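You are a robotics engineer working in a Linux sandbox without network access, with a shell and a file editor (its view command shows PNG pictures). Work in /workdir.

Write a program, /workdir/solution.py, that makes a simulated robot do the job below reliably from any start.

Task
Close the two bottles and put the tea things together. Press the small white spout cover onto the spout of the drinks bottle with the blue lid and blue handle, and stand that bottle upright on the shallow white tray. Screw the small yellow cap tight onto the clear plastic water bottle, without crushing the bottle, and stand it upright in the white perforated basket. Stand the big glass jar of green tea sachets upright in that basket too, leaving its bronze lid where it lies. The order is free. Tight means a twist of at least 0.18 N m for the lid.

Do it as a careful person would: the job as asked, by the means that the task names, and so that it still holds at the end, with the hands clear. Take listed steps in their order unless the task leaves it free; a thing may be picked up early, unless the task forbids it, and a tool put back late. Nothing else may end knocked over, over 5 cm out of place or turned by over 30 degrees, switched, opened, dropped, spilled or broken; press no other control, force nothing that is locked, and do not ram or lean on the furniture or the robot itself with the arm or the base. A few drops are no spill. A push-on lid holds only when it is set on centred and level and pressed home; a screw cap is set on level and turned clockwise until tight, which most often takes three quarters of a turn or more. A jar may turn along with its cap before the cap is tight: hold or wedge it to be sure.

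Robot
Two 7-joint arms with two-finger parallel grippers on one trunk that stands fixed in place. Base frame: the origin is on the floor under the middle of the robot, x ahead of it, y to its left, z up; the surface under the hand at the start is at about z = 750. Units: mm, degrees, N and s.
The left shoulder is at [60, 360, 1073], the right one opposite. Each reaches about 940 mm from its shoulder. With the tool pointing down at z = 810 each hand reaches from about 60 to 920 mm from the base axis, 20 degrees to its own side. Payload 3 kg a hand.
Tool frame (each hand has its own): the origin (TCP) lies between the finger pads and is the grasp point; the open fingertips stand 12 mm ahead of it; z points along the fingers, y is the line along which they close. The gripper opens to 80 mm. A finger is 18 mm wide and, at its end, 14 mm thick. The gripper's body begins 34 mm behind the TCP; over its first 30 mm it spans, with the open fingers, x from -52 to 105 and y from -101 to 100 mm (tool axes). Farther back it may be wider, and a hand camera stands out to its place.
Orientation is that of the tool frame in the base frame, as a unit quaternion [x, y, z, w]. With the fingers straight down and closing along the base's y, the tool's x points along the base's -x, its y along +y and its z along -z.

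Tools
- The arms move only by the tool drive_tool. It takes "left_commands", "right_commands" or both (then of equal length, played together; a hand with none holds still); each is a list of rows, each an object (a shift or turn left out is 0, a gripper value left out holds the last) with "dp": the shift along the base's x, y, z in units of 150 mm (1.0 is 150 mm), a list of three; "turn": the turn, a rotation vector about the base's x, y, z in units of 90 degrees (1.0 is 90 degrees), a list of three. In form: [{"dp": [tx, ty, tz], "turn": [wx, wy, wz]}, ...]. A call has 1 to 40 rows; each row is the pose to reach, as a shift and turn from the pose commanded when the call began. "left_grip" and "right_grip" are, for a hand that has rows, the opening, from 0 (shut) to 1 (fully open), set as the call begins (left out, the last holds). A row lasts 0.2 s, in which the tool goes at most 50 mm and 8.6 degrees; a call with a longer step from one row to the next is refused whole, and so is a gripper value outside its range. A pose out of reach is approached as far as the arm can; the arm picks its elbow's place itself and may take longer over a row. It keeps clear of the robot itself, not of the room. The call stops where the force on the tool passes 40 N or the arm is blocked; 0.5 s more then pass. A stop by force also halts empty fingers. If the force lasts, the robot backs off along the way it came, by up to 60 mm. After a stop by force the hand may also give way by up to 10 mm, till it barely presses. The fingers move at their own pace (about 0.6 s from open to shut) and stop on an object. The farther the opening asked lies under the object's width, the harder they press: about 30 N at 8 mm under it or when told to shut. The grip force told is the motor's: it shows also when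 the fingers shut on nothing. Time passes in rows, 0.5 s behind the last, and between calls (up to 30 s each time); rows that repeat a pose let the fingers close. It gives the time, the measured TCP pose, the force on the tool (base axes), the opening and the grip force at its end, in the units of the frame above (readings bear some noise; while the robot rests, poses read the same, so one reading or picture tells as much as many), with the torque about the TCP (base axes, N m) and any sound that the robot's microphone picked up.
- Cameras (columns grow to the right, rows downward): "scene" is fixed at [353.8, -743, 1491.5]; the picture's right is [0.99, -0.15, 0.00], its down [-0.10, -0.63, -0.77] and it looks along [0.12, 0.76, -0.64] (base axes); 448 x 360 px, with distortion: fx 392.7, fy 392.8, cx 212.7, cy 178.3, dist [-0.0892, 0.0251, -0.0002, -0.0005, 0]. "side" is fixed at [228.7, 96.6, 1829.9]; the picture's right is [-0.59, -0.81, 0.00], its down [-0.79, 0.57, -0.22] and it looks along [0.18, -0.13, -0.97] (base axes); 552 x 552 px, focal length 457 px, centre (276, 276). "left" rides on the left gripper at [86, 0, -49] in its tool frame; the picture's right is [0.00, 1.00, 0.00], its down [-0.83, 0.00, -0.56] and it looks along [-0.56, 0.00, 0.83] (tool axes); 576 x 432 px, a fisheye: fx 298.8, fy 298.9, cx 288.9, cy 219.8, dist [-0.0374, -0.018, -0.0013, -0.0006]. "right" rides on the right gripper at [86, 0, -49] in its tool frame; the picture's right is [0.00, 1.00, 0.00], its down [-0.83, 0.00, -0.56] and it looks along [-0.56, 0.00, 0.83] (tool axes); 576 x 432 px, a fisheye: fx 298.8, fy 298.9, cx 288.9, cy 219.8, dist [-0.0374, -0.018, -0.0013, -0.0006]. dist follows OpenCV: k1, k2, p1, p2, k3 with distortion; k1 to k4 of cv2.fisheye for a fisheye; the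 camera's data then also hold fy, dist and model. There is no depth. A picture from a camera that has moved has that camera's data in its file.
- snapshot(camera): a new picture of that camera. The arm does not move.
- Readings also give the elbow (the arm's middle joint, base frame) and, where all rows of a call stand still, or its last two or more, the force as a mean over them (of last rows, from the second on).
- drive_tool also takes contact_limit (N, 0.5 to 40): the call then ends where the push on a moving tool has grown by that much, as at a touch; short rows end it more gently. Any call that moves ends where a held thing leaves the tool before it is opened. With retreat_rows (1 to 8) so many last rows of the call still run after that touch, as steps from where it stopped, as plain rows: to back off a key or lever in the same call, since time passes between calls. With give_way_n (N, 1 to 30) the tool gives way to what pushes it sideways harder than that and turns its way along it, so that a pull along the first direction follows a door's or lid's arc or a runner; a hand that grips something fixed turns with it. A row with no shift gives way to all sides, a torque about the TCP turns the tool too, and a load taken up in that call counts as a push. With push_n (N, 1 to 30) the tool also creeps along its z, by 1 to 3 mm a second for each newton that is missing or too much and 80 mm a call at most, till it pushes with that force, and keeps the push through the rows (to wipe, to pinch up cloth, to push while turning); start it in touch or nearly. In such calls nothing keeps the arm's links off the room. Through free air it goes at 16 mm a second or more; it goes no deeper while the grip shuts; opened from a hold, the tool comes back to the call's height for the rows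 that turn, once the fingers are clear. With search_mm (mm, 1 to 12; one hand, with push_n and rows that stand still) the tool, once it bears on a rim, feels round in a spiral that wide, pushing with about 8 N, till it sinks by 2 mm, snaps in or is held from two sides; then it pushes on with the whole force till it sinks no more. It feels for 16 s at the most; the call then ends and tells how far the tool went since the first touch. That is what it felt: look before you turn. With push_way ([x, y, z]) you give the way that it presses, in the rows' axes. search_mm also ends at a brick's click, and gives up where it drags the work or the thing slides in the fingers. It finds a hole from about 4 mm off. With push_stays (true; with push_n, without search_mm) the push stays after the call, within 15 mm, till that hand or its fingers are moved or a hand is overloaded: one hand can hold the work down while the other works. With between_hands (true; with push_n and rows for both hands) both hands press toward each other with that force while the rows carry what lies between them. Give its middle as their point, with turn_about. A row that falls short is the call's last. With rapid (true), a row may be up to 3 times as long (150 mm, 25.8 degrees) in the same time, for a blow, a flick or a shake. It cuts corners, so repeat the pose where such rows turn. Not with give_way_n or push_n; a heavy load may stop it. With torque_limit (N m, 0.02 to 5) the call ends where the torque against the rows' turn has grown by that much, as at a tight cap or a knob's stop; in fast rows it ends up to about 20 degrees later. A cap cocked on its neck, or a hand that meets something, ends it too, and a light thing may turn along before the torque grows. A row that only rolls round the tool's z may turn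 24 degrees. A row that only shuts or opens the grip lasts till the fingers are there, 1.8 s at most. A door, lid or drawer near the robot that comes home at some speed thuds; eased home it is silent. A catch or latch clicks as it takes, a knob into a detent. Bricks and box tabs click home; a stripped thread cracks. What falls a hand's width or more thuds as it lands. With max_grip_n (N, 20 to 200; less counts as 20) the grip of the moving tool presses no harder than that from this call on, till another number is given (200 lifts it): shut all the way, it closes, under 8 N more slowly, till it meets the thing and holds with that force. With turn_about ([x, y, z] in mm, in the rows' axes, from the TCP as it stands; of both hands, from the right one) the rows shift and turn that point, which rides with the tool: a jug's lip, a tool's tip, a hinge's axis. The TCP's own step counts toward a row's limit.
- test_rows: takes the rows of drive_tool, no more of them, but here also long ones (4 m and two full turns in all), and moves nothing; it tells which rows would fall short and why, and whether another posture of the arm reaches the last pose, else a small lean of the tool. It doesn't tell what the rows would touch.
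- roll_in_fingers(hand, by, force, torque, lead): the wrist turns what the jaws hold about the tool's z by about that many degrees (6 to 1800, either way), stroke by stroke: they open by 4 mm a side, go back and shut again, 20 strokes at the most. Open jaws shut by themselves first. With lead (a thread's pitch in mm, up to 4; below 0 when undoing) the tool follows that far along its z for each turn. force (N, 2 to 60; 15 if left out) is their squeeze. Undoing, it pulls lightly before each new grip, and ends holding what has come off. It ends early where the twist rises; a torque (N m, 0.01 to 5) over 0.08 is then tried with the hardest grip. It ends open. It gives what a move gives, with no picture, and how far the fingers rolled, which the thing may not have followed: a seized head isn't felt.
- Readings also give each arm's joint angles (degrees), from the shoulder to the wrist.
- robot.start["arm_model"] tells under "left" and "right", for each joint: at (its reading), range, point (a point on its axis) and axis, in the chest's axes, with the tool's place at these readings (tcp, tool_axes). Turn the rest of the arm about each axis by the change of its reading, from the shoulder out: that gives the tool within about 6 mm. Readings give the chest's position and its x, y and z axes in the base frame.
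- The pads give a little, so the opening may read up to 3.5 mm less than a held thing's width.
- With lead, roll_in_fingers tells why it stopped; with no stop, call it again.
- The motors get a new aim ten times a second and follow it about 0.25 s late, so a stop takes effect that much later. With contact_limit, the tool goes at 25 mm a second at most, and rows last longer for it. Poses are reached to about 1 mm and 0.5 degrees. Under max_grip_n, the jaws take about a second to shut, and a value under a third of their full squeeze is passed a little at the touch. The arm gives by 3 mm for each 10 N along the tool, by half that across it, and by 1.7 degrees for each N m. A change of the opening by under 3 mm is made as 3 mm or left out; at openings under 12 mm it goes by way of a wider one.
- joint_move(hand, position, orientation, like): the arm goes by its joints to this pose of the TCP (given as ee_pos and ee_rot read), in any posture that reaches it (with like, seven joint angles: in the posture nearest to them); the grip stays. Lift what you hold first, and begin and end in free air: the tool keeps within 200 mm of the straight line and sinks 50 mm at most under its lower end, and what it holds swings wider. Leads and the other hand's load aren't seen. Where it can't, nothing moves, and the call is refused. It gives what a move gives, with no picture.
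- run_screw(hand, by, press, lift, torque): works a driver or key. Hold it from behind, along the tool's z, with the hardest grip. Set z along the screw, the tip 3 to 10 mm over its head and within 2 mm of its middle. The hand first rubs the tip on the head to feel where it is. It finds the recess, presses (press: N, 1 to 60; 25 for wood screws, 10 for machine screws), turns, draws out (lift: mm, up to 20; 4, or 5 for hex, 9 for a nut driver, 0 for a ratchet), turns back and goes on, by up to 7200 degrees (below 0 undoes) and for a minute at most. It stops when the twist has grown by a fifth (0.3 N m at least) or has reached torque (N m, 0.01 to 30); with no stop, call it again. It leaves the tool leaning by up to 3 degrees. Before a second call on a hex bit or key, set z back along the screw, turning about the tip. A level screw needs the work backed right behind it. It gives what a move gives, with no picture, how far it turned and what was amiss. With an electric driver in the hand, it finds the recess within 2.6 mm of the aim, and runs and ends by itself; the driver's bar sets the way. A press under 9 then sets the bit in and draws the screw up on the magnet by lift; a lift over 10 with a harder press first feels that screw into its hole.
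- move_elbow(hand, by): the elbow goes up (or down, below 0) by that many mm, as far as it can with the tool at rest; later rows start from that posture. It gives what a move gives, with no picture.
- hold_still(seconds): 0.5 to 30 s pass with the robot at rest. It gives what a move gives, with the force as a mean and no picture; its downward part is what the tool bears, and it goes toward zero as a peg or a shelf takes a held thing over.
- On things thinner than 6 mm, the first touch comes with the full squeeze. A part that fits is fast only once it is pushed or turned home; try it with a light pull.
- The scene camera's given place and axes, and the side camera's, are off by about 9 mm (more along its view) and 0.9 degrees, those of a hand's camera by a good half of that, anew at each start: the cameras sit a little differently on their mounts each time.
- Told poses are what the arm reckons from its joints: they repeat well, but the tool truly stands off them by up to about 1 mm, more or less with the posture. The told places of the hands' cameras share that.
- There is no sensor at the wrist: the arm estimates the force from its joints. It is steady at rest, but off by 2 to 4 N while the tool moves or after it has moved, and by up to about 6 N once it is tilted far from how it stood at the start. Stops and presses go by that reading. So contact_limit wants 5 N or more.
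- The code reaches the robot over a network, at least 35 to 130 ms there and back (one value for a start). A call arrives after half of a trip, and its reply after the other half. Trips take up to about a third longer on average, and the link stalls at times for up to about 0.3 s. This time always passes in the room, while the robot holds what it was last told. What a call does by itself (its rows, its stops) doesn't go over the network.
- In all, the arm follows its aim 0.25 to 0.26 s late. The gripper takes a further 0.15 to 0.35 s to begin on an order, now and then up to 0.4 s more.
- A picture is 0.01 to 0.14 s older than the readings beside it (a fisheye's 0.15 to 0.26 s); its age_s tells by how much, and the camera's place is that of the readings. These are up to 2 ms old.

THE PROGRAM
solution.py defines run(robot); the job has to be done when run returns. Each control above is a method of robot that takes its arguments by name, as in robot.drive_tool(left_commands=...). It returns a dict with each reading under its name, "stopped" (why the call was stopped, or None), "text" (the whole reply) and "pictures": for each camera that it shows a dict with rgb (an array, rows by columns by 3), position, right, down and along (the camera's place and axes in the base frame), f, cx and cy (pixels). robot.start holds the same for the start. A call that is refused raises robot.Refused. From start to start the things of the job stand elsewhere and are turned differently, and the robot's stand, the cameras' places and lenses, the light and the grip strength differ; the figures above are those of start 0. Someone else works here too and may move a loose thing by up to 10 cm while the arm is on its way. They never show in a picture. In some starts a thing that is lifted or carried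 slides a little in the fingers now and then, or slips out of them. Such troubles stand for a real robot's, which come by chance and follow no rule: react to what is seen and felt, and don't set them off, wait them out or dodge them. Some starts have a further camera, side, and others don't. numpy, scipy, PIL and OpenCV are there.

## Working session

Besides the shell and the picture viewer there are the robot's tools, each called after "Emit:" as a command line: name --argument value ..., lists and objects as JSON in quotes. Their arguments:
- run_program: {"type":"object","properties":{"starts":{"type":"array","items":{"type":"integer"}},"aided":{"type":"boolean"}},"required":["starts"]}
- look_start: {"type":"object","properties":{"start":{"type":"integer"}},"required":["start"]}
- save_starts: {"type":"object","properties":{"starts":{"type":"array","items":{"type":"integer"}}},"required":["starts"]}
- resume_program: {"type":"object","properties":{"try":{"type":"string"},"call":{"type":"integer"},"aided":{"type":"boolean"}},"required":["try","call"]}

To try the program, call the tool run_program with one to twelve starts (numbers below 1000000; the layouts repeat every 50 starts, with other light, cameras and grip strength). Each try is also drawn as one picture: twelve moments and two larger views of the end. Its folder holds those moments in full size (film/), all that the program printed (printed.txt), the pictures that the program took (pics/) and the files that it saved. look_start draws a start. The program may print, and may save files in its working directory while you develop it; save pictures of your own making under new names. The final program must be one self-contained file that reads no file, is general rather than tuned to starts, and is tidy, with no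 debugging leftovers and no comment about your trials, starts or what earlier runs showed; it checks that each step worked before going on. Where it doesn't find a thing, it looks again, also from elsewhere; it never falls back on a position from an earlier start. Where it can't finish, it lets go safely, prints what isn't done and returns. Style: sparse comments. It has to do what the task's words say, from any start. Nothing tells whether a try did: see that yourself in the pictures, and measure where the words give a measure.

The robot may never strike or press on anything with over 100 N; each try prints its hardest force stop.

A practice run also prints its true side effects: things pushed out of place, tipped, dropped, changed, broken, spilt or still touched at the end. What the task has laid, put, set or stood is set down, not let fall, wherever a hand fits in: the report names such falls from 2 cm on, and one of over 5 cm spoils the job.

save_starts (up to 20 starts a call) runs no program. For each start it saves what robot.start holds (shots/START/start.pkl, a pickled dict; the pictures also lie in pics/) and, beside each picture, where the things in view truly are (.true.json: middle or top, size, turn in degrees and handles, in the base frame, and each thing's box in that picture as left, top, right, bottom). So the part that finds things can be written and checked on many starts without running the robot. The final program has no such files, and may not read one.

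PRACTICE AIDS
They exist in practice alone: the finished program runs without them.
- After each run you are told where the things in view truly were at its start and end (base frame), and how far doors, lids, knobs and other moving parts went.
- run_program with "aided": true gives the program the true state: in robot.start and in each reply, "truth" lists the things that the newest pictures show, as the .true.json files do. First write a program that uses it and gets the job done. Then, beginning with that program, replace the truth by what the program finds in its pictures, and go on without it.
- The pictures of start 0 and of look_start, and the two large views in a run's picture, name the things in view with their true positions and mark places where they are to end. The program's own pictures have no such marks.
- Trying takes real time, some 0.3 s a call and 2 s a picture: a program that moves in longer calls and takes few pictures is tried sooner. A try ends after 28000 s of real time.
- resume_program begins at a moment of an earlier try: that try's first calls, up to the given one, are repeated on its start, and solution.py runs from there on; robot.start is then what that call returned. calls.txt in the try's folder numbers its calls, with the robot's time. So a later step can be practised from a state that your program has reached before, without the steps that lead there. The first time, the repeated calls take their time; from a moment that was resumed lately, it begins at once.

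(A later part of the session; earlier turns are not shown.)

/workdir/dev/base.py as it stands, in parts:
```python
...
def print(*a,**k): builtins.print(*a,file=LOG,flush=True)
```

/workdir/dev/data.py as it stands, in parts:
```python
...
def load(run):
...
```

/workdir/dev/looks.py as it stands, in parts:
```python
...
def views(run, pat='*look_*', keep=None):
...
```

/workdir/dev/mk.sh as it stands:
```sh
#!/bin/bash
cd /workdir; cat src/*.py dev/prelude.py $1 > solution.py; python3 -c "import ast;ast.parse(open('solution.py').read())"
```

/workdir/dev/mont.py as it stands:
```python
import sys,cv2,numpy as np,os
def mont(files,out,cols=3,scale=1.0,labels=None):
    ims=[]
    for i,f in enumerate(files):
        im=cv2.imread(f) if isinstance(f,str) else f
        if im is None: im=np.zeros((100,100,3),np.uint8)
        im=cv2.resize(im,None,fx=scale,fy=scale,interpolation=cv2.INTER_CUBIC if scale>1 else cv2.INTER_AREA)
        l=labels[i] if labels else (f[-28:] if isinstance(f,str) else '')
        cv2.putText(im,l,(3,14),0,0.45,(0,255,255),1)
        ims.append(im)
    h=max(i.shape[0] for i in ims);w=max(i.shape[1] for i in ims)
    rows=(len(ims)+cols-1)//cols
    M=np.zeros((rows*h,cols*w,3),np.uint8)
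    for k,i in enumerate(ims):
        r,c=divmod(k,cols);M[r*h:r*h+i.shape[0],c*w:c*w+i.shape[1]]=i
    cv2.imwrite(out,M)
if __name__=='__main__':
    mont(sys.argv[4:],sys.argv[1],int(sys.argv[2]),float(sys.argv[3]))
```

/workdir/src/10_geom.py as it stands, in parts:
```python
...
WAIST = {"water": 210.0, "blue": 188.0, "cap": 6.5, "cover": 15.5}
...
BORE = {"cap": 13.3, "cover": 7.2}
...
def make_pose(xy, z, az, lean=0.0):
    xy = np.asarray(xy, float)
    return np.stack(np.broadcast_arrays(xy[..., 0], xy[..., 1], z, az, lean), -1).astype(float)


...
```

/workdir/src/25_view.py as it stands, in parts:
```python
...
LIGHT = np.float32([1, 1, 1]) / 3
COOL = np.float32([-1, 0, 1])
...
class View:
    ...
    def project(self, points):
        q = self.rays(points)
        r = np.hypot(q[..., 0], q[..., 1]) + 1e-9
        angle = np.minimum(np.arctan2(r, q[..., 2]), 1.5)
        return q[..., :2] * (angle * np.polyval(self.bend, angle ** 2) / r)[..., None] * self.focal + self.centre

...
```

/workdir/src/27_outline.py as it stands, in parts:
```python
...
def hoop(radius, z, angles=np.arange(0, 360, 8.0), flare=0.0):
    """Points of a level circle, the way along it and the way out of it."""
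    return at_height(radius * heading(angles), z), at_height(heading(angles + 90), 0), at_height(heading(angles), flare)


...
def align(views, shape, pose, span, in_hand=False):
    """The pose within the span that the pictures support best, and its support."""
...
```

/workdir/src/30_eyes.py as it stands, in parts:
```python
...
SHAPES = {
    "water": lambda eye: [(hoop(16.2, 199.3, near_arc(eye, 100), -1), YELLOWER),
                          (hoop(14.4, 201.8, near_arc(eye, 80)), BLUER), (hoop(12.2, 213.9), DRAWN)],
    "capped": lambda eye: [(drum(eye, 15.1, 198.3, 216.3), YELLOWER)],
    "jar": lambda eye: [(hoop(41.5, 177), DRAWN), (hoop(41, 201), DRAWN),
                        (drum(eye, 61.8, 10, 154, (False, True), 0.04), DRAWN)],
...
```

View /workdir/runs/033_start156/film.png

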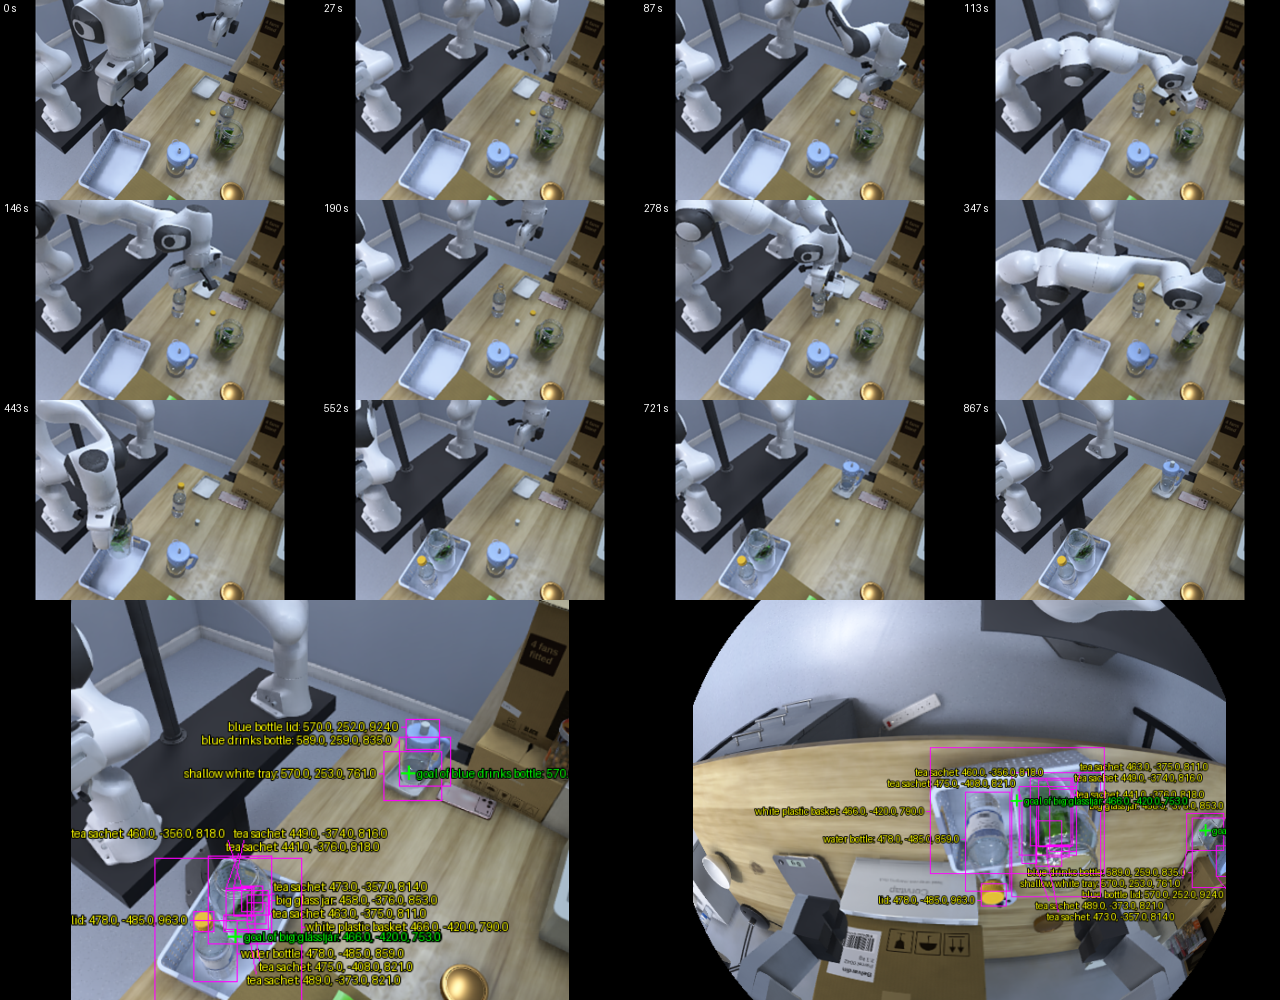

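```bash
cd /workdir && grep -n "hollow" runs/033_start156/log.txt | head; python3 - <<'E'
import pickle,glob
for f in sorted(glob.glob('runs/033_start156/v*.pkl')):
    d=pickle.load(open(f,'rb'))
    T=d['truth'] or []
    j=[t for t in T if t['name']=='big glass jar']
    s=[t for t in T if 'sachet' in t['name']]
    if j and s and d['n']>120 and d['n']<230: print(f.split('/')[-1], j[0]['centre'], j[0].get('tilt'), j[0].get('foot_top_z'), [(x['centre'][2],x.get('tilt')) for x in s])
E
sed -n 138,160p runs/033_start156/calls.txt | cut -c1-200
```

```text
17:[42|113]    hollow 0.17
19:[44|114]    hollow 0.22
33:[66|169]    hollow 0.09
47:[88|222]    hollow 0.11
49:[90|223]    hollow 0.1
164:[310|747]    hollow -0.01
166:[312|748]    hollow -0.01
v122_left_survey.pkl [805.0, -89.0, 850.0] 0 [750.0, 950.0] [(818.0, 101)]
v124_left_survey.pkl [805.0, -89.0, 850.0] 0 [750.0, 950.0] [(818.0, 101)]
v126_left_survey.pkl [805.0, -89.0, 850.0] 0 [750.0, 950.0] [(819.0, 85), (818.0, 101), (822.0, 97), (821.0, 102)]
v133_right_survey.pkl [805.0, -89.0, 850.0] 0 [750.0, 950.0] [(822.0, 97), (819.0, 85), (821.0, 102), (818.0, 106), (818.0, 101), (819.0, 108), (817.0, 108)]
v135_right_survey.pkl [805.0, -89.0, 850.0] 0 [750.0, 950.0] [(822.0, 97), (819.0, 85), (821.0, 102), (818.0, 106), (819.0, 108), (818.0, 101), (817.0, 108)]
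v137_right_survey.pkl [805.0, -89.0, 850.0] 0 [750.0, 950.0] [(822.0, 97), (819.0, 85), (821.0, 102), (818.0, 101), (818.0, 106), (819.0, 108), (817.0, 108)]
v141_right_look_jar.pkl [805.0, -89.0, 850.0] 0 [750.0, 950.0] [(821.0, 102), (822.0, 97), (818.0, 106), (819.0, 108), (817.0, 108), (819.0, 85), (818.0, 101)]
v147_right_over_basket.pkl [465.0, -393.0, 953.0] 10 [840.0, 1066.0] [(926.0, 94), (923.0, None), (916.0, None), (916.0, 107), (924.0, None), (916.0, None), (917.0, None)]
v166_left_survey.pkl [793.0, -123.0, 850.0] 0 [750.0, 950.0] [(815.0, None), (815.0, None), (814.0, None), (811.0, None)]
v170_right_survey.pkl [793.0, -123.0, 850.0] 0 [750.0, 950.0] [(815.0, None), (818.0, 101), (814.0, None), (815.0, None), (809.0, None), (818.0, 107), (811.0, None)]
v172_right_survey.pkl [793.0, -123.0, 850.0] 0 [750.0, 950.0] [(818.0, 101), (815.0, None), (814.0, None), (815.0, None), (818.0, 107), (809.0, None), (811.0, None)]
v174_right_survey.pkl [793.0, -123.0, 850.0] 0 [750.0, 950.0] [(815.0, None), (814.0, None), (815.0, None), (818.0, 101), (809.0, None), (818.0, 107), (811.0, None)]
v178_right_look_jar.pkl [793.0, -123.0, 850.0] 0 [750.0, 950.0] [(818.0, 101), (818.0, 107), (814.0, None), (815.0, None), (815.0, None), (809.0, None), (811.0, None)]
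v185_right_over_basket.pkl [459.0, -377.0, 974.0] 1 [873.0, 1075.0] [(942.0, 100), (942.0, 106), (937.0, None), (939.0, None), (933.0, None), (939.0, None), (935.0, None)]
v195_left_survey.pkl [458.0, -376.0, 853.0] 0 [753.0, 953.0] [(821.0, 101), (818.0, None), (816.0, None)]
v199_left_survey.pkl [458.0, -376.0, 853.0] 0 [753.0, 953.0] [(821.0, 101), (818.0, None), (816.0, None), (818.0, None)]
v206_right_survey.pkl [458.0, -376.0, 853.0] 0 [753.0, 953.0] [(821.0, 106), (814.0, None), (818.0, None), (811.0, None), (816.0, None), (821.0, 101), (818.0, None)]
v208_right_survey.pkl [458.0, -376.0, 853.0] 0 [753.0, 953.0] [(821.0, 106), (814.0, None), (818.0, None)]
v210_right_survey.pkl [458.0, -376.0, 853.0] 0 [753.0, 953.0] [(821.0, 106), (814.0, None), (818.0, None), (811.0, None), (816.0, None), (818.0, None), (821.0, 101)]
v214_right_look_water.pkl [458.0, -376.0, 853.0] 0 [753.0, 953.0] [(818.0, None), (814.0, None), (821.0, 106), (816.0, None), (811.0, None), (818.0, None)]
v220_right_over_basket.pkl [458.0, -376.0, 853.0] 0 [753.0, 953.0] [(821.0, 101), (821.0, 106), (816.0, None), (818.0, None), (811.0, None), (818.0, None), (814.0, None)]
v227_left_survey.pkl [458.0, -376.0, 853.0] 0 [753.0, 953.0] [(821.0, 101), (818.0, None), (816.0, None)]
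138 337.5 s drive_tool
139 338.5 s drive_tool
140 346.2 s drive_tool
141 346.3 s snapshot
142 347.3 s drive_tool
143 349.3 s drive_tool
144 351.3 s drive_tool
145 359.3 s drive_tool
146 360.4 s drive_tool
147 360.5 s snapshot
148 363.3 s drive_tool
149 364.3 s drive_tool
150 365.4 s drive_tool
151 373.2 s drive_tool
152 375.4 s drive_tool
153 376.6 s drive_tool
154 377.8 s drive_tool
155 379.8 s drive_tool
156 380.9 s drive_tool
157 383.5 s drive_tool
158 384.3 s move_elbow
159 386.5 s joint_move
160 389.9 s drive_tool
```

```bash
cd /workdir && grep -h "set down jar" runs/0{21,29,30,32,33}_start*/log.txt | awk '{print}' | sed 's/.*set down jar//' | cut -c1-60 | sort -k4 | awk '{printf "%s | ", $0; if (NR%3==0) print ""}'; echo; grep -H "MOVED big glass jar" runs/0{21,29,30,32,33}_start*/log.txt | cut -c1-170
```

```text
 True [ 0.   0.7  1.5  0.  -0.2] 4.7 |  True [-0.1  0.   1.5  0.  -0.1] 4.3 |  True [-0.1  0.   1.7 -0.1 -0.2] 3.7 | 
 True [ 0.  -0.2  2.3  0.3 -0.1] 5.1 |  True [ 0.  -0.3  1.7 -0.1  0.1] 4.3 |  True [ 0.  -0.6  1.4  0.2  0.1] 3.5 | 
 True [ 0.3  0.   1.5 -0.   0.1] 3.5 |  True [ 0.5  0.1 -0.1 -0.1 -0.1] 4.6 |  True [ 0.3  0.2  0.3  0.  -0.2] 5.0 | 
 True [ 0.5  0.2  1.3 -0.1  0.3] 4.3 |  True [ 0.5  0.2  1.6 -0.1  0.3] 3.5 |  True [ 0.7  0.3  0.5 -0.  -0.1] 4.2 | 
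 True [ 0.1  0.4  1.4 -0.3 -0.1] 4.0 |  True [ 0.4  0.4  2.7 -0.1  0. ] 5.1 |  True [ 0.6  0.4  6.   0.1 -0.1] 3.4 | 
 True [ 0.3  0.5  0.6 -0.  -0.1] 4.9 |  True [ 0.3  0.6  0.5 -0.  -0.1] 5.0 |  True [-0.1 -0.4  0.7 -0.1 -0. ] 4.9 | 
 True [-1.   0.1  1.1  0.  -0.1] 4.7 |  True [-0.7  0.4  1.3  0.1 -0.1] 4.5 |  True [-0.4  0.1  1.3 -0.1  0.2] 4.6 | 
 True [-0.4  0.5  1.4 -0.3 -0.1] 4.0 |  True [-0.9 -0.2  1.5  0.1  0.1] 4.0 |  True [-0.8 -0.3  1.5 -0.1  0.2] 5.5 | 
 True [-0.6 -0.1  1.6  0.  -0.1] 4.7 |  True [-0.4  0.5  1.7 -0.  -0. ] 4.7 |  True [-0.6 -0.5  1.9  0.2  0. ] 5.0 | 
 True [-0.1 -0.1  1.9 -0.   0.2] 4.7 |  True [-1.  -0.4  1.9 -0.4  0.2] 4.5 |  True [-0.7 -0.3  2.   0.2 -0.3] 4.4 | 
 True [-0.2 -0.4  2.5  0.2  0.1] 5.2 |  True [-0.3 -0.4  3.1 -0.2 -0. ] 5.2 |  True [-0.3 -0.5  3.4 -0.2 -0.1] 4.4 | 
 True [-0.2 -0.1  3.5  0.  -0. ] 4.9 |  True [-0.4  0.2  3.9  0.   0. ] 5.0 |  True [-0.3 -0.1  4.  -0.1 -0.2] 5.0 | 
 True [-0.6  0.2  4.7 -0.3 -0.1] 4.2 |  True [ 0.1 -0.   1.1 -0.   0.1] 4.1 |  True [ 0.2 -0.1  0.2 -0.3 -0.1] 4.6 | 
 True [ 0.4 -0.1  0.7  0.2  0. ] 3.7 |  True [ 0.8 -0.1  1.4  0.   0.1] 4.0 |  True [ 0.5 -0.1  1.4 -0.2  0.1] 3.5 | 
 True [-0.3 -0.2 -0.1 -0.1 -0.1] 4.8 |  True [ 0.1 -0.2  0.7 -0.  -0.1] 4.5 |  True [ 0.1 -0.2  0.9  0.1 -0.3] 4.7 | 
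 True [ 0.4 -0.2  1.7  0.  -0.1] 4.4 |  True [ 0.1 -0.2 -0.4 -0.2  0. ] 5.1 |  True [ 0.4 -0.3  0.7 -0.2  0.3] 4.4 | 
 True [ 0.2 -0.3  3.7  0.2  0.1] 4.7 |  True [ 0.2 -0.4  0.2 -0.  -0.1] 4.8 |  True [ 0.6 -0.4  0.3  0.3  0.2] 4.9 | 
 True [ 0.1 -0.4  1.2  0.  -0.1] 4.2 |  True [ 0.6 -0.4  1.4 -0.1  0.1] 4.0 |  True [ 0.2 -0.4 34.7  0.   0. ] 4.2 | 
 True [ 0.1 -0.5  8.3  0.  -0.3] 4.7 |  True [ 0.5 -0.5  8.3  0.  -0.3] 4.7 |  True [ 0.1 -0.6  1.9 -0.5  0. ] 3.6 | 
 True [ 0.2 -0.9 34.6 -0.1 -0.2] 4.2 |  True [0.2 0.1 1.1 0.1 0.1] 3.6 |  True [0.4 0.8 1.9 0.  0.1] 3.7 | 
 True [-0.   0.4 32.7  0.2  0.5] 4.5 |  True [-0.3  0.5 33.   0.2 -0.2] 4.5 |  True [0.4 0.2 5.8 0.  0.1] 3.4 | 

runs/029_start106/log.txt:[98|243] MOVED big glass jar [804.0, -89.0, 850.0] -> [598.0, -213.0, 854.0] yaw -89.0 -54.0 tilt 5 L [259.8, 530.0, 1149.5] R [597.6, -197.9, 1
runs/029_start106/log.txt:[99|243] MOVED big glass jar [598.0, -213.0, 854.0] -> [605.0, -213.0, 851.0] yaw -54.0 -54.0 tilt 1 L [259.8, 530.0, 1149.5] R [597.6, -197.9, 
runs/030_start115/log.txt:[100|274] MOVED big glass jar [856.0, 12.0, 850.0] -> [514.0, -200.0, 980.0] yaw -91.0 -91.0 tilt 4 L [260.6, 529.8, 1150.0] R [535.6, -239.8, 1
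runs/030_start115/log.txt:[105|283] MOVED big glass jar [515.0, -201.0, 856.0] -> [515.0, -196.0, 853.0] yaw -91.0 -91.0 tilt 0 L [260.4, 529.8, 1150.1] R [535.6, -239.8,
runs/030_start116/log.txt:[96|256] MOVED big glass jar [759.0, -87.0, 850.0] -> [397.0, -106.0, 812.0] yaw -85.0 -168.0 tilt 86 L [259.7, 529.9, 1149.4] R [390.7, -69.9, 
runs/032_start125/log.txt:[100|255] MOVED big glass jar [805.0, -38.0, 850.0] -> [821.0, -46.0, 853.0] yaw -90.0 -105.0 tilt 3 L [786.3, -71.4, 940.4] R [259.4, -529.3, 1
runs/032_start125/log.txt:[106|273] MOVED big glass jar [457.0, -116.0, 856.0] -> [463.0, -120.0, 853.0] yaw -104.0 -106.0 tilt 0 L [423.9, -139.4, 943.7] R [259.4, -529.
runs/033_start156/log.txt:[145|359] MOVED big glass jar [809.0, -87.0, 851.0] -> [475.0, -372.0, 953.0] yaw -95.0 -44.0 tilt 10 L [259.7, 530.3, 1149.7] R [488.4, -389.4,
runs/033_start156/log.txt:[155|380] MOVED big glass jar [801.0, -106.0, 857.0] -> [793.0, -123.0, 850.0] yaw -90.0 -90.0 tilt 0 L [259.4, 530.2, 1149.7] R [798.0, -125.5,
```

```bash
cd /workdir && cat > dev/j1.py <<'E'
import pickle,glob,re,numpy as np
rows=[]
for d in sorted(glob.glob('runs/0[23][0-9]_start*')):
    if int(d.split('/')[1][:3])<21: continue
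    try: L=open(d+'/log.txt').read()
    except: continue
    tr=[(int(m[1]),m[2],m[3]) for m in re.finditer(r'\[(\d+)\|\d+\] transfer jar (\w+) \[(.*?)\]',L)]
    for n,hand,way in tr:
        fs=[f for f in sorted(glob.glob(d+f'/v*_{hand}_over_basket.pkl')) if n<int(f.split('/')[-1][1:4])<n+12]
        sd=[m for m in re.finditer(r'\[(\d+)\|\d+\] set down jar \w+ \[(.*?)\]',L) if n<int(m[1])<n+14]
        if not fs: 
            print(d[5:],hand,way,'no arrival'); continue
        p=pickle.load(open(fs[0],'rb')); s=p['state']
        j=[t for t in p['truth'] or [] if t['name']=='big glass jar']
        rows.append((s[hand+'_grasp_force'],d[5:],hand,way,s[hand+'_finger_gap'],s[hand+'_wrist_force'],s[hand+'_moment'],j and j[0].get('tilt'), j and round(s[hand+'_ee_pos'][2]-j[0]['centre'][2]-87,1), sd and sd[0][2].split()[2]))
for r in sorted(rows): print(*r)
E
python3 dev/j1.py
```

```text
029_start106 right -15.   0.  -1. no arrival
030_start116 right 30.  0.  1. no arrival
030_start116 left -30.   0.  -1. no arrival
030_start116 right 30.  0.  1. no arrival
030_start116 left -30.   0.   1. no arrival
030_start116 right 30.  0. -1. no arrival
030_start116 left -30.   0.   1. no arrival
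030_start116 left -30.   0.  -1. no arrival
030_start116 right 30.  0.  1. no arrival
030_start116 right 30.  0. -1. no arrival
19.7 030_start111 right 30.  0. -1. 3.6 [2.1, -1.7, -8.5] [0.14, 0.2, -0.03] 1 1.7 1.9
20.0 021_start21 right 90.  0.  1. 4.7 [0.6, 0.6, -7.5] [-0.05, 0.27, 0.05] 1 2.2 1.9
21.0 021_start19 left -30.   0.   1. 3.5 [0.7, -2.7, -8.5] [0.66, -0.21, -0.2] 1 0.9 1.5
21.1 033_start158 right 90.  0.  1. 4.8 [1.0, 1.8, -7.0] [-0.11, 0.37, -0.07] 0 0.7 0.9
22.5 030_start119 left -30.   0.   1. 4.6 [2.0, -0.4, -6.0] [0.4, -0.01, 0.1] 0 0.2 0.2
22.8 026_start62 left -45.  10.  -1. 4.8 [1.6, -0.1, -5.5] [-0.27, 0.49, -0.06] 2 -0.1 3.
22.8 030_start118 left -30.   0.   1. 4.5 [-2.0, -0.7, -7.2] [0.3, -0.27, -0.13] 0 0.1 0.7
22.8 032_start122 right 30.  0. -1. 3.5 [0.5, 0.7, -7.0] [-0.07, -0.11, -0.03] 0 0.9 1.4
22.9 021_start20 right 30.  0. -1. 5.0 [0.1, -0.2, -7.3] [-0.58, -0.24, 0.15] 0 0.8 0.5
23.5 029_start62 left -60.  10.  -1. 4.4 [2.3, 1.3, -4.9] [-0.21, 0.45, -0.06] 1 3.4 3.4
23.6 025_start58 right 90.  0.  1. 4.8 [0.6, -0.6, -7.3] [0.13, 0.29, 0.1] 0 1.2 0.7
23.8 028_start58 right 90.  0.  1. 4.6 [-0.3, 2.0, -5.8] [-0.13, 0.27, 0.18] 0 1.2 1.
23.9 032_start128 right  0. 20. -1. 5.1 [-3.3, 0.7, -4.5] [-0.2, -0.16, -0.09] 0 2.3 2.3
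24.1 030_start114 right  0. 20. -1. 4.9 [-0.5, 1.3, -7.0] [-0.18, -0.12, -0.18] 1 3.5 3.5
24.7 029_start107 left 15.  0.  1. 3.5 [-1.5, -0.3, -8.3] [0.21, 0.06, -0.05] 1 2.7 1.6
25.0 033_start164 right  0. 20. -1. 5.1 [0.8, 0.4, -7.1] [-0.06, -0.15, -0.13] 1 2.3 2.7
25.9 021_start11 right 30.  0. -1. 4.4 [0.3, -0.4, -8.2] [-0.29, -0.06, 0.05] 0 1.1 1.7
26.0 033_start163 left -30.  30.  -1. 5.0 [1.2, 0.2, -5.6] [-0.09, 0.37, 0.07] 1 3.1 4.
26.4 029_start106 right 0. 0. 1. 3.8 [-0.5, 1.0, -6.6] [0.11, 0.0, 0.04] 0 0.8 1.9
26.7 033_start154 right 60.  0.  1. 4.5 [-0.3, -1.0, -6.7] [0.36, 0.21, 0.21] 1 1.5 1.3
26.9 029_start108 right 90.  0.  1. 4.5 [0.1, 1.2, -7.5] [-0.2, 0.44, -0.04] 1 2.6 1.9
27.0 026_start68 left -30.   0.   1. 3.6 [-0.7, 0.9, -6.6] [0.13, 0.09, 0.07] 0 2.6 2.9
27.2 033_start155 left -30.   0.  -1. 4.2 [0.4, -0.2, -7.5] [-0.3, -0.01, -0.11] 0 1.6 1.1
27.4 032_start124 left -30.   0.  -1. 5.1 [2.9, -0.6, -6.4] [0.0, 0.54, -0.11] 0 -0.8 -0.4
29.1 030_start120 right 30.  0. -1. 4.0 [1.9, 0.9, -8.1] [-0.23, 0.02, -0.11] 1 1.3 1.4
30.1 032_start126 left -30.   0.   1. 4.4 [-0.3, 0.0, -8.2] [0.31, -0.05, -0.05] 0 0.4 0.5
30.9 021_start13 left -30.  30.  -1. 5.5 [1.8, 0.0, -6.9] [-0.16, 0.17, -0.05] 3 -0.1 1.5
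30.9 028_start55 left -30.   0.  -1. 4.9 [1.7, 0.4, -7.0] [-0.01, 0.44, 0.19] 1 -0.4 0.2
30.9 033_start156 right 15.  0. -1. 4.2 [1.0, 0.0, -7.2] [-0.15, -0.07, -0.16] 1 5.3 4.7
31.1 033_start156 right -15.   0.  -1. 4.5 [0.5, 0.6, -6.6] [-0.01, -0.03, -0.06] 10 26.1 33.
31.2 030_start113 left -30.  30.  -1. 5.2 [1.6, 1.4, -6.9] [-0.26, 0.37, -0.08] 0 3.6 3.1
31.4 025_start55 left -30.   0.   1. 5.2 [1.1, 0.5, -6.9] [0.3, -0.32, 0.08] 1 0.3 0.5
32.0 021_start10 right 90.  0.  1. 4.7 [-0.7, -1.3, -6.7] [0.06, -0.01, 0.12] 1 1.3 1.7
32.0 029_start101 right 30.  0.  1. 3.5 [0.3, 0.4, -6.0] [0.15, 0.13, 0.0] 0 1.4 1.4
32.0 029_start109 right 60.  0.  1. 4.2 [-0.5, -0.5, -7.2] [0.37, 0.19, 0.09] 0 0.9 1.2
32.1 029_start100 right 30.  0.  1. 4.3 [-0.9, 1.3, -7.9] [0.17, 0.09, 0.02] 0 0.8 1.5
32.1 032_start150 right 30.  0. -1. 3.6 [0.1, -0.2, -6.3] [-0.36, -0.3, -0.02] 0 1.0 1.1
32.3 032_start129 left -30.   0.   1. 4.8 [-0.1, 1.4, -8.4] [0.05, -0.14, -0.11] 1 -0.2 0.2
32.3 032_start151 right 30.  0.  1. 3.7 [1.5, 0.4, -6.7] [0.27, 0.36, 0.15] 0 0.6 0.7
32.8 033_start153 right 60.  0.  1. 4.0 [1.7, 0.1, -7.7] [0.23, 0.37, -0.01] 0 1.4 1.4
33.2 026_start56 right -15.   0.  -1. 3.9 [0.1, 0.9, -6.0] [-0.21, 0.1, -0.03] 0 0.6 0.9
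34.2 029_start104 right 60.  0.  1. 4.0 [2.4, -1.8, -5.7] [0.48, 0.42, 0.14] 0 1.5 1.5
34.6 021_start17 left -30.  30.  -1. 5.0 [1.0, 0.4, -4.3] [-0.07, 0.29, 0.14] 1 3.2 3.9
34.6 033_start157 left 15.  0.  1. 4.6 [0.1, 0.2, -4.4] [0.23, 0.08, 0.09] 1 1.4 1.3
36.3 033_start159 right 60.  0.  1. 5.0 [0.2, -0.4, -7.5] [0.44, 0.18, -0.1] 1 -0.2 0.3
37.5 033_start161 right 30.  0. -1. 4.9 [1.4, 1.0, -9.7] [-0.31, 0.23, 0.04] 1 -0.9 0.3
37.8 021_start22 right 30.  0. -1. 4.0 [0.1, -0.4, -6.0] [-0.05, -0.12, 0.08] 1 1.0 1.4
38.0 029_start103 right 60.  0.  1. 4.0 [-0.8, 1.3, -6.3] [0.31, 0.16, 0.24] 0 1.7 1.4
38.3 032_start127 right 30.  0. -1. 4.4 [1.4, 0.8, -6.0] [-0.27, -0.03, -0.01] 1 0.2 0.7
38.8 032_start116 right 30.  0.  1. 4.3 [0.9, 0.0, -8.3] [0.37, 0.51, 0.12] 1 1.1 1.3
38.9 030_start117 left -30.  30.  -1. 5.0 [0.8, -0.2, -8.9] [-0.33, -0.02, -0.06] 1 1.6 1.9
40.6 030_start121 right 90.  0.  1. 4.7 [1.7, 1.3, -7.4] [-0.04, 0.44, -0.11] 0 1.3 1.1
40.8 030_start110 right 90.  0.  1. 4.7 [-0.6, -0.6, -7.5] [0.48, 0.25, 0.03] 0 0.8 1.5
40.9 021_start12 left -45.  10.  -1. 4.7 [2.5, 2.0, -7.6] [-0.36, 0.39, 0.0] 0 2.4 1.6
41.1 032_start125 left -45.  20.  -1. 4.7 [0.8, 2.3, -8.0] [-0.33, 0.37, -0.08] 3 1.4 3.7
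41.8 032_start152 right 30.  0.  1. 4.6 [1.0, 0.9, -6.5] [0.27, 0.31, 0.08] 2 -1.8 -0.1
42.0 029_start102 right 30.  0.  1. 4.3 [-0.9, -3.4, -6.6] [0.65, -0.02, -0.04] 1 1.5 1.7
42.0 029_start105 left -30.   0.   1. 4.9 [1.2, 1.7, -7.1] [0.19, -0.03, 0.12] 1 -0.1 0.6
42.4 030_start115 right 30. 30. -1. 5.2 [0.4, -1.5, -9.6] [-0.2, -0.33, 0.14] 3 -0.4 2.5
42.7 028_start64 right  0. 20. -1. 3.4 [0.3, 1.1, -2.5] [-0.05, 0.21, 0.12] 12 20.1 22.8
43.1 028_start64 right 30.  0.  1. 3.7 [1.1, -0.8, -6.5] [0.47, -0.15, 0.03] 0 3.5 4.6
43.2 029_start64 right  0. 20. -1. 4.7 [1.4, -0.6, -5.9] [-0.07, -0.04, 0.05] 1 8.0 8.3
43.3 025_start64 right  0. 20. -1. 4.7 [1.0, -0.9, -7.5] [-0.13, -0.12, -0.03] 0 5.6 6.3
44.2 021_start18 left -30.   0.   1. 3.4 [-1.3, -0.6, -6.0] [0.15, -0.14, 0.12] 0 6.1 6.
44.2 030_start112 left -45.  10.  -1. 4.9 [0.5, 1.3, -6.8] [-0.35, 0.38, -0.06] 2 -0.9 0.7
44.2 032_start123 right -15.   0.  -1. 4.8 [0.9, 0.3, -6.5] [-0.28, -0.06, -0.05] 2 -1.3 -0.1
44.9 033_start162 left -60.  10.  -1. 3.7 [-1.5, -1.9, -7.2] [0.02, 0.13, -0.24] 0 1.3 1.7
45.1 033_start160 right 90.  0.  1. 4.4 [0.0, 0.6, -8.4] [0.09, 0.13, 0.09] 0 1.7 2.
```

```bash
cd /workdir && cat > dev/h1.py <<'E'
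import pickle,glob,re,numpy as np,collections
R=collections.defaultdict(list)
for d in sorted(glob.glob('runs/0[23][0-9]_start*')):
    if int(d.split('/')[1][:3])<22: continue
    try: L=open(d+'/log.txt').read()
    except: continue
    for m in re.finditer(r'\[(\d+)\|\d+\]\s+hollow ([-\d.]+)',L):
        fs=glob.glob(d+f'/v{int(m[1]):03d}_*_look_*.pkl')
        if not fs: continue
        name=fs[0].split('look_')[1][:-4]
        p=pickle.load(open(fs[0],'rb'))
        t=[t for t in p['truth'] or [] if t['name']=={'cap':'lid','cover':'white spout cover'}.get(name)]
        if not t: continue
        R[name,round((t[0].get('tilt') or 0)/90)*90].append((float(m[2]),d[5:]+':'+m[1]))
for k in sorted(R):
    r=sorted(R[k]); print(k,len(r),'low',r[:5],'high',r[-6:])
E
python3 dev/h1.py
```

```text
('cap', 0) 134 low [(-0.04, '028_start55:71'), (-0.02, '032_start126:226'), (-0.0, '032_start126:229'), (0.01, '025_start55:369'), (0.01, '028_start55:412')] high [(0.18, '032_start150:48'), (0.18, '033_start163:44'), (0.2, '026_start56:42'), (0.21, '031_start3:44'), (0.22, '033_start156:44'), (0.24, '026_start56:44')]
('cap', 90) 16 low [(-0.09, '028_start58:127'), (-0.07, '028_start58:129'), (-0.04, '025_start64:138'), (-0.03, '025_start58:477'), (-0.02, '028_start58:138')] high [(0.01, '029_start62:135'), (0.01, '029_start62:279'), (0.01, '029_start62:301'), (0.02, '029_start62:303'), (0.06, '028_start55:385'), (0.34, '025_start55:132')]
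('cap', 180) 22 low [(0.3, '025_start64:95'), (0.31, '025_start55:121'), (0.31, '025_start55:94'), (0.31, '025_start64:93'), (0.32, '029_start62:106')] high [(0.39, '025_start64:129'), (0.4, '025_start58:436'), (0.41, '025_start58:466'), (0.43, '028_start55:340'), (0.44, '025_start55:70'), (0.48, '028_start55:359')]
('cover', 0) 144 low [(-0.04, '032_start116:185'), (-0.03, '028_start64:247'), (-0.03, '032_start116:185'), (-0.03, '033_start154:192'), (-0.02, '025_start55:217')] high [(-0.0, '033_start159:216'), (0.0, '033_start163:194'), (-0.0, '033_start164:198'), (0.01, '025_start55:455'), (0.01, '029_start101:196'), (0.01, '033_start159:218')]
('cover', 90) 21 low [(-0.1, '028_start55:190'), (-0.1, '028_start64:301'), (-0.09, '028_start55:193'), (-0.09, '028_start64:288'), (-0.09, '028_start64:290')] high [(-0.04, '025_start55:298'), (-0.04, '028_start58:268'), (-0.04, '028_start58:313'), (-0.04, '028_start58:434'), (-0.04, '028_start58:447'), (-0.04, '028_start58:571')]
('cover', 180) 11 low [(0.5, '025_start55:268'), (0.5, '025_start58:252'), (0.5, '028_start58:355'), (0.51, '025_start58:223'), (0.51, '025_start58:248')] high [(0.51, '028_start64:458'), (0.52, '025_start55:266'), (0.52, '028_start64:431'), (0.52, '028_start64:456'), (0.54, '025_start55:244'), (0.54, '028_start58:393')]
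```

```bash
cd /workdir && cat dev/off.py | head -60; cat > dev/h2.py <<'E'
import sys; sys.path.insert(0,'dev')
import pickle,glob,cv2,numpy as np
exec(open('solution.py').read())
items=['026_start56:44','033_start156:44','031_start3:44','032_start150:48','033_start163:44','025_start55:369','025_start64:95','025_start55:121','029_start62:106','025_start64:129','025_start58:436','028_start55:359']
tiles=[]
for it in items:
    d,n=it.split(':'); f=glob.glob(f'runs/{d}/v{int(n):03d}_*')[0]; p=pickle.load(open(f,'rb'))
    im=cv2.imdecode(p['png'],1); t=[t for t in p['truth'] if t['name']=='lid'][0]
    b=t['box']; cx,cy=int((b[0]+b[2])/2),int((b[1]+b[3])/2)
    c=cv2.resize(im[cy-45:cy+45,cx-45:cx+45],(270,270),interpolation=cv2.INTER_CUBIC); cv2.putText(c,it,(3,15),0,0.5,(0,0,255),1); tiles.append(c)
cv2.imwrite('view/h2.png',np.vstack([np.hstack(tiles[:6]),np.hstack(tiles[6:])]))
E
python3 dev/h2.py
```

```text
import sys,os,glob,pickle,json
src=''.join(open(f).read() for f in sorted(glob.glob('/workdir/src/*.py')))+open('/workdir/dev/prelude.py').read()
exec(compile(src,'all','exec'))
def note(*a): print(*[round(x,2) if isinstance(x,float) else x for x in a])
from mont import mont
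class Fake:
    Refused=RuntimeError
    def __init__(s,n): s.start=pickle.load(open(f'/workdir/shots/{n}/start.pkl','rb'))
def rd(f):
    d=pickle.load(open(f,'rb'))
    if 'png' in d: d['rgb']=cv2.imdecode(d['png'],1)[...,::-1].copy()
    return dTraceback (most recent call last):
  File "/workdir/dev/h2.py", line 9, in <module>
    b=t['box']; cx,cy=int((b[0]+b[2])/2),int((b[1]+b[3])/2)
      ~^^^^^^^
KeyError: 'box'
```

View /workdir/view/h2.png

```text
The path /workdir/view/h2.png does not exist. Please provide a valid path.
```

```bash
cd /workdir && cat dev/looks.py | head -50; python3 - <<'E'
import pickle,glob
p=pickle.load(open(glob.glob('runs/033_start156/v044*')[0],'rb')); print([t for t in p['truth'] if t['name']=='lid'], p.keys(), p['job'].keys())
E
```

```text
"""Close-up views of newer runs, with the cameras as the program had them."""
from data import *
def views(run, pat='*look_*', keep=None):
    T={}
    for f in sorted(glob.glob(f'{run}/v*.pkl')):
        d=pickle.load(open(f,'rb'))
        for t in d['truth'] or []: T[t['name']]=t
        import fnmatch
        if not fnmatch.fnmatch(os.path.basename(f),pat+'.pkl') or not d.get('job') or (keep and not keep(d)): continue
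        d['rgb']=cv2.imdecode(d['png'],1)[...,::-1].copy(); h=d['cam']
        cam=Camera(d,np.array(d['state'][h+'_ee_pos'])); vars(cam).update(d['job']['cams'][h])
        v=View(d,cam,pose_of(d['state'],h),d['state'][h+'_finger_gap'])
        v.T=dict(T); v.tag=d['tag']; v.hand=h; v.rgb=d['rgb']; v.n=d['n']; v.run=run; v.state=d['state']; v.job=d['job']
        yield v
class FR:
    def __init__(s): s.world=World(); s.robot=Fake(0)
    def pose(s,h): return np.zeros(5)
def eyes_at(v):
    e=Eyes(FR()); d=v.job
    for k,t in d['things'].items(): e.things[k]=Thing(k,t['xy']); vars(e.things[k]).update(t)
    e.world.corner,e.world.litter=d['corner'],d['litter']; Rec.truth=v.T
    return e
[{'name': 'lid', 'centre': [680.0, 100.0, 756.0], 'size': [32.0, 32.0, 13.0], 'yaw': -90.0, 'tilt': 0, 'foot_top_z': [750.0, 763.0]}] dict_keys(['position', 'right', 'down', 'along', 'f', 'cx', 'cy', 'fy', 'dist', 'model', 'age_s', 'cam', 'truth', 'n', 'tag', 'state', 'png', 'job']) dict_keys(['things', 'corner', 'litter', 'done', 'load', 'cams', 'table', 'angles'])
```

```bash
cd /workdir && cat > dev/h2.py <<'E'
from looks import *
items=['026_start56:44','033_start156:44','031_start3:44','032_start150:48','033_start163:44','025_start55:369','025_start64:95','025_start55:121','029_start62:106','025_start64:129','025_start58:436','028_start55:359']
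tiles=[]
for it in items:
    d,n=it.split(':'); v=next(views('/workdir/runs/'+d,f'v{int(n):03d}_*'))
    t=v.T['lid']; cx,cy=v.project(np.array(t['centre'])).astype(int); im=v.rgb[...,::-1]
    c=cv2.resize(im[cy-45:cy+45,cx-45:cx+45],(270,270),interpolation=cv2.INTER_CUBIC); cv2.putText(c,it,(3,15),0,0.5,(0,0,255),1); tiles.append(c)
cv2.imwrite('/workdir/view/h2.png',np.vstack([np.hstack(tiles[:6]),np.hstack(tiles[6:])]))
E
cd dev && PYTHONPATH=. python3 h2.py
```

```text
Traceback (most recent call last):
  File "/workdir/dev/h2.py", line 1, in <module>
    from looks import *
  File "/workdir/dev/looks.py", line 2, in <module>
    from data import *
  File "/workdir/dev/data.py", line 1, in <module>
    from off import *
  File "/workdir/dev/off.py", line 3, in <module>
    exec(compile(src,'all','exec'))
    ~~~~^^^^^^^^^^^^^^^^^^^^^^^^^^^
  File "all", line 11, in <module>
    if 'png' in d: d['rgb']=cv2.imdecode(d['png'],1)[...,::-1].copy()
    ^^^^^^
ModuleNotFoundError: No module named 'cv2'
```

View /workdir/view/h2.png

```text
The path /workdir/view/h2.png does not exist. Please provide a valid path.
```

```bash
cd /workdir && echo $PYTHONPATH; python3 dev/h2.py
```

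```text
(no output)
```

View /workdir/view/h2.png

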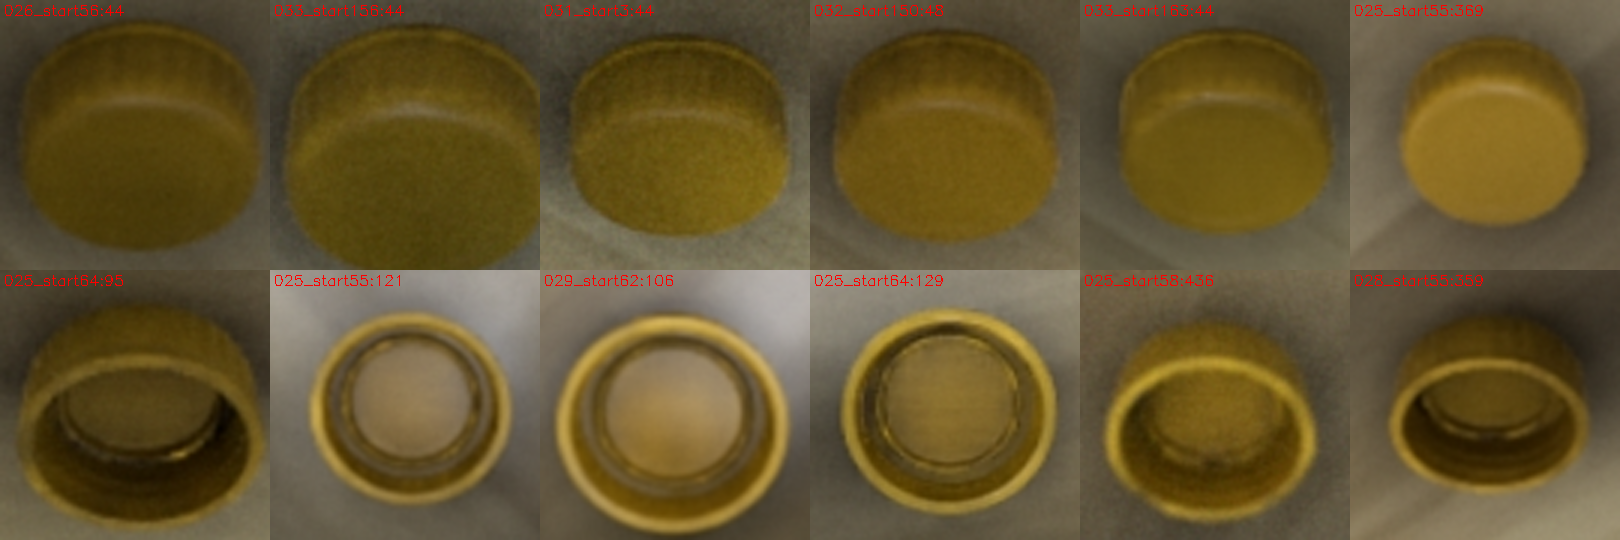

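```bash
cd /workdir && cat > dev/h3.py <<'E'
from looks import *
import collections
def note(*a): pass
import off; off.note=note
M={'old':-3*LIGHT,'c1':-3*LIGHT+1*COOL,'c2':-3*LIGHT+2*COOL,'c3':-3*LIGHT+3*COOL,'c4':-3*LIGHT+4*COOL,'d':-5*LIGHT+4*COOL}
R=collections.defaultdict(list)
for run in sorted(glob.glob('/workdir/runs/0[23][0-9]_start*')):
    if int(run.split('/')[-1][:3])<22: continue
    for name,tn in (('cap','lid'),('cover','white spout cover')):
        for v in views(run,'*look_'+name):
            t=v.T.get(tn)
            if not t or name not in v.job['things']: continue
            tilt=round((t.get('tilt') or 0)/90)*90
            if tilt==90: continue
            k=v.job['things'][name]
            found,sc=align([v],SHAPES[name],make_pose(k['xy'],k['foot'],0),(12,12,0,0,0))
            if np.linalg.norm(found[:2]-t['centre'][:2])>8: continue
            for m,meas in M.items():
                s=align([v],lambda eye:[(hoop(BORE[name],-WAIST[name]),(np.float32(meas),False))],found+(0,0,WAIST[name],0,180),(1.5,1.5,0,0,0))[1]
                R[name,m,tilt].append(round(float(s),2))
for k in sorted(R):
    r=sorted(R[k]); print(k,len(r),r[:5] if k[2] else r[-5:])
E
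python3 dev/h3.py
```

```text
('cap', 'c1', 0) 134 [0.03, 0.07, 0.09, 0.09, 0.13]
('cap', 'c1', 180) 22 [0.27, 0.3, 0.3, 0.31, 0.32]
('cap', 'c2', 0) 134 [-0.02, 0.0, 0.0, 0.02, 0.03]
('cap', 'c2', 180) 22 [0.16, 0.18, 0.18, 0.19, 0.21]
('cap', 'c3', 0) 134 [0.04, 0.04, 0.05, 0.05, 0.06]
('cap', 'c3', 180) 22 [-0.01, 0.03, 0.04, 0.05, 0.06]
('cap', 'c4', 0) 134 [0.06, 0.07, 0.07, 0.08, 0.08]
('cap', 'c4', 180) 22 [-0.16, -0.1, -0.07, -0.04, -0.04]
('cap', 'd', 0) 134 [-0.0, 0.02, 0.03, 0.06, 0.06]
('cap', 'd', 180) 22 [0.12, 0.15, 0.16, 0.18, 0.18]
('cap', 'old', 0) 134 [0.19, 0.19, 0.21, 0.22, 0.25]
('cap', 'old', 180) 22 [0.31, 0.31, 0.32, 0.34, 0.34]
('cover', 'c1', 0) 141 [0.0, -0.0, 0.01, 0.01, 0.01]
('cover', 'c1', 180) 11 [0.49, 0.5, 0.5, 0.51, 0.51]
('cover', 'c2', 0) 141 [0.0, -0.0, 0.01, 0.01, 0.01]
('cover', 'c2', 180) 11 [0.49, 0.5, 0.5, 0.51, 0.51]
('cover', 'c3', 0) 141 [0.0, -0.0, 0.01, 0.01, 0.02]
('cover', 'c3', 180) 11 [0.49, 0.5, 0.5, 0.51, 0.51]
('cover', 'c4', 0) 141 [-0.0, 0.01, 0.01, 0.01, 0.02]
('cover', 'c4', 180) 11 [0.49, 0.5, 0.5, 0.51, 0.51]
('cover', 'd', 0) 141 [0.01, 0.01, 0.01, 0.01, 0.02]
('cover', 'd', 180) 11 [0.56, 0.58, 0.58, 0.59, 0.59]
('cover', 'old', 0) 141 [0.0, -0.0, 0.01, 0.01, 0.01]
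('cover', 'old', 180) 11 [0.49, 0.5, 0.5, 0.51, 0.51]
```

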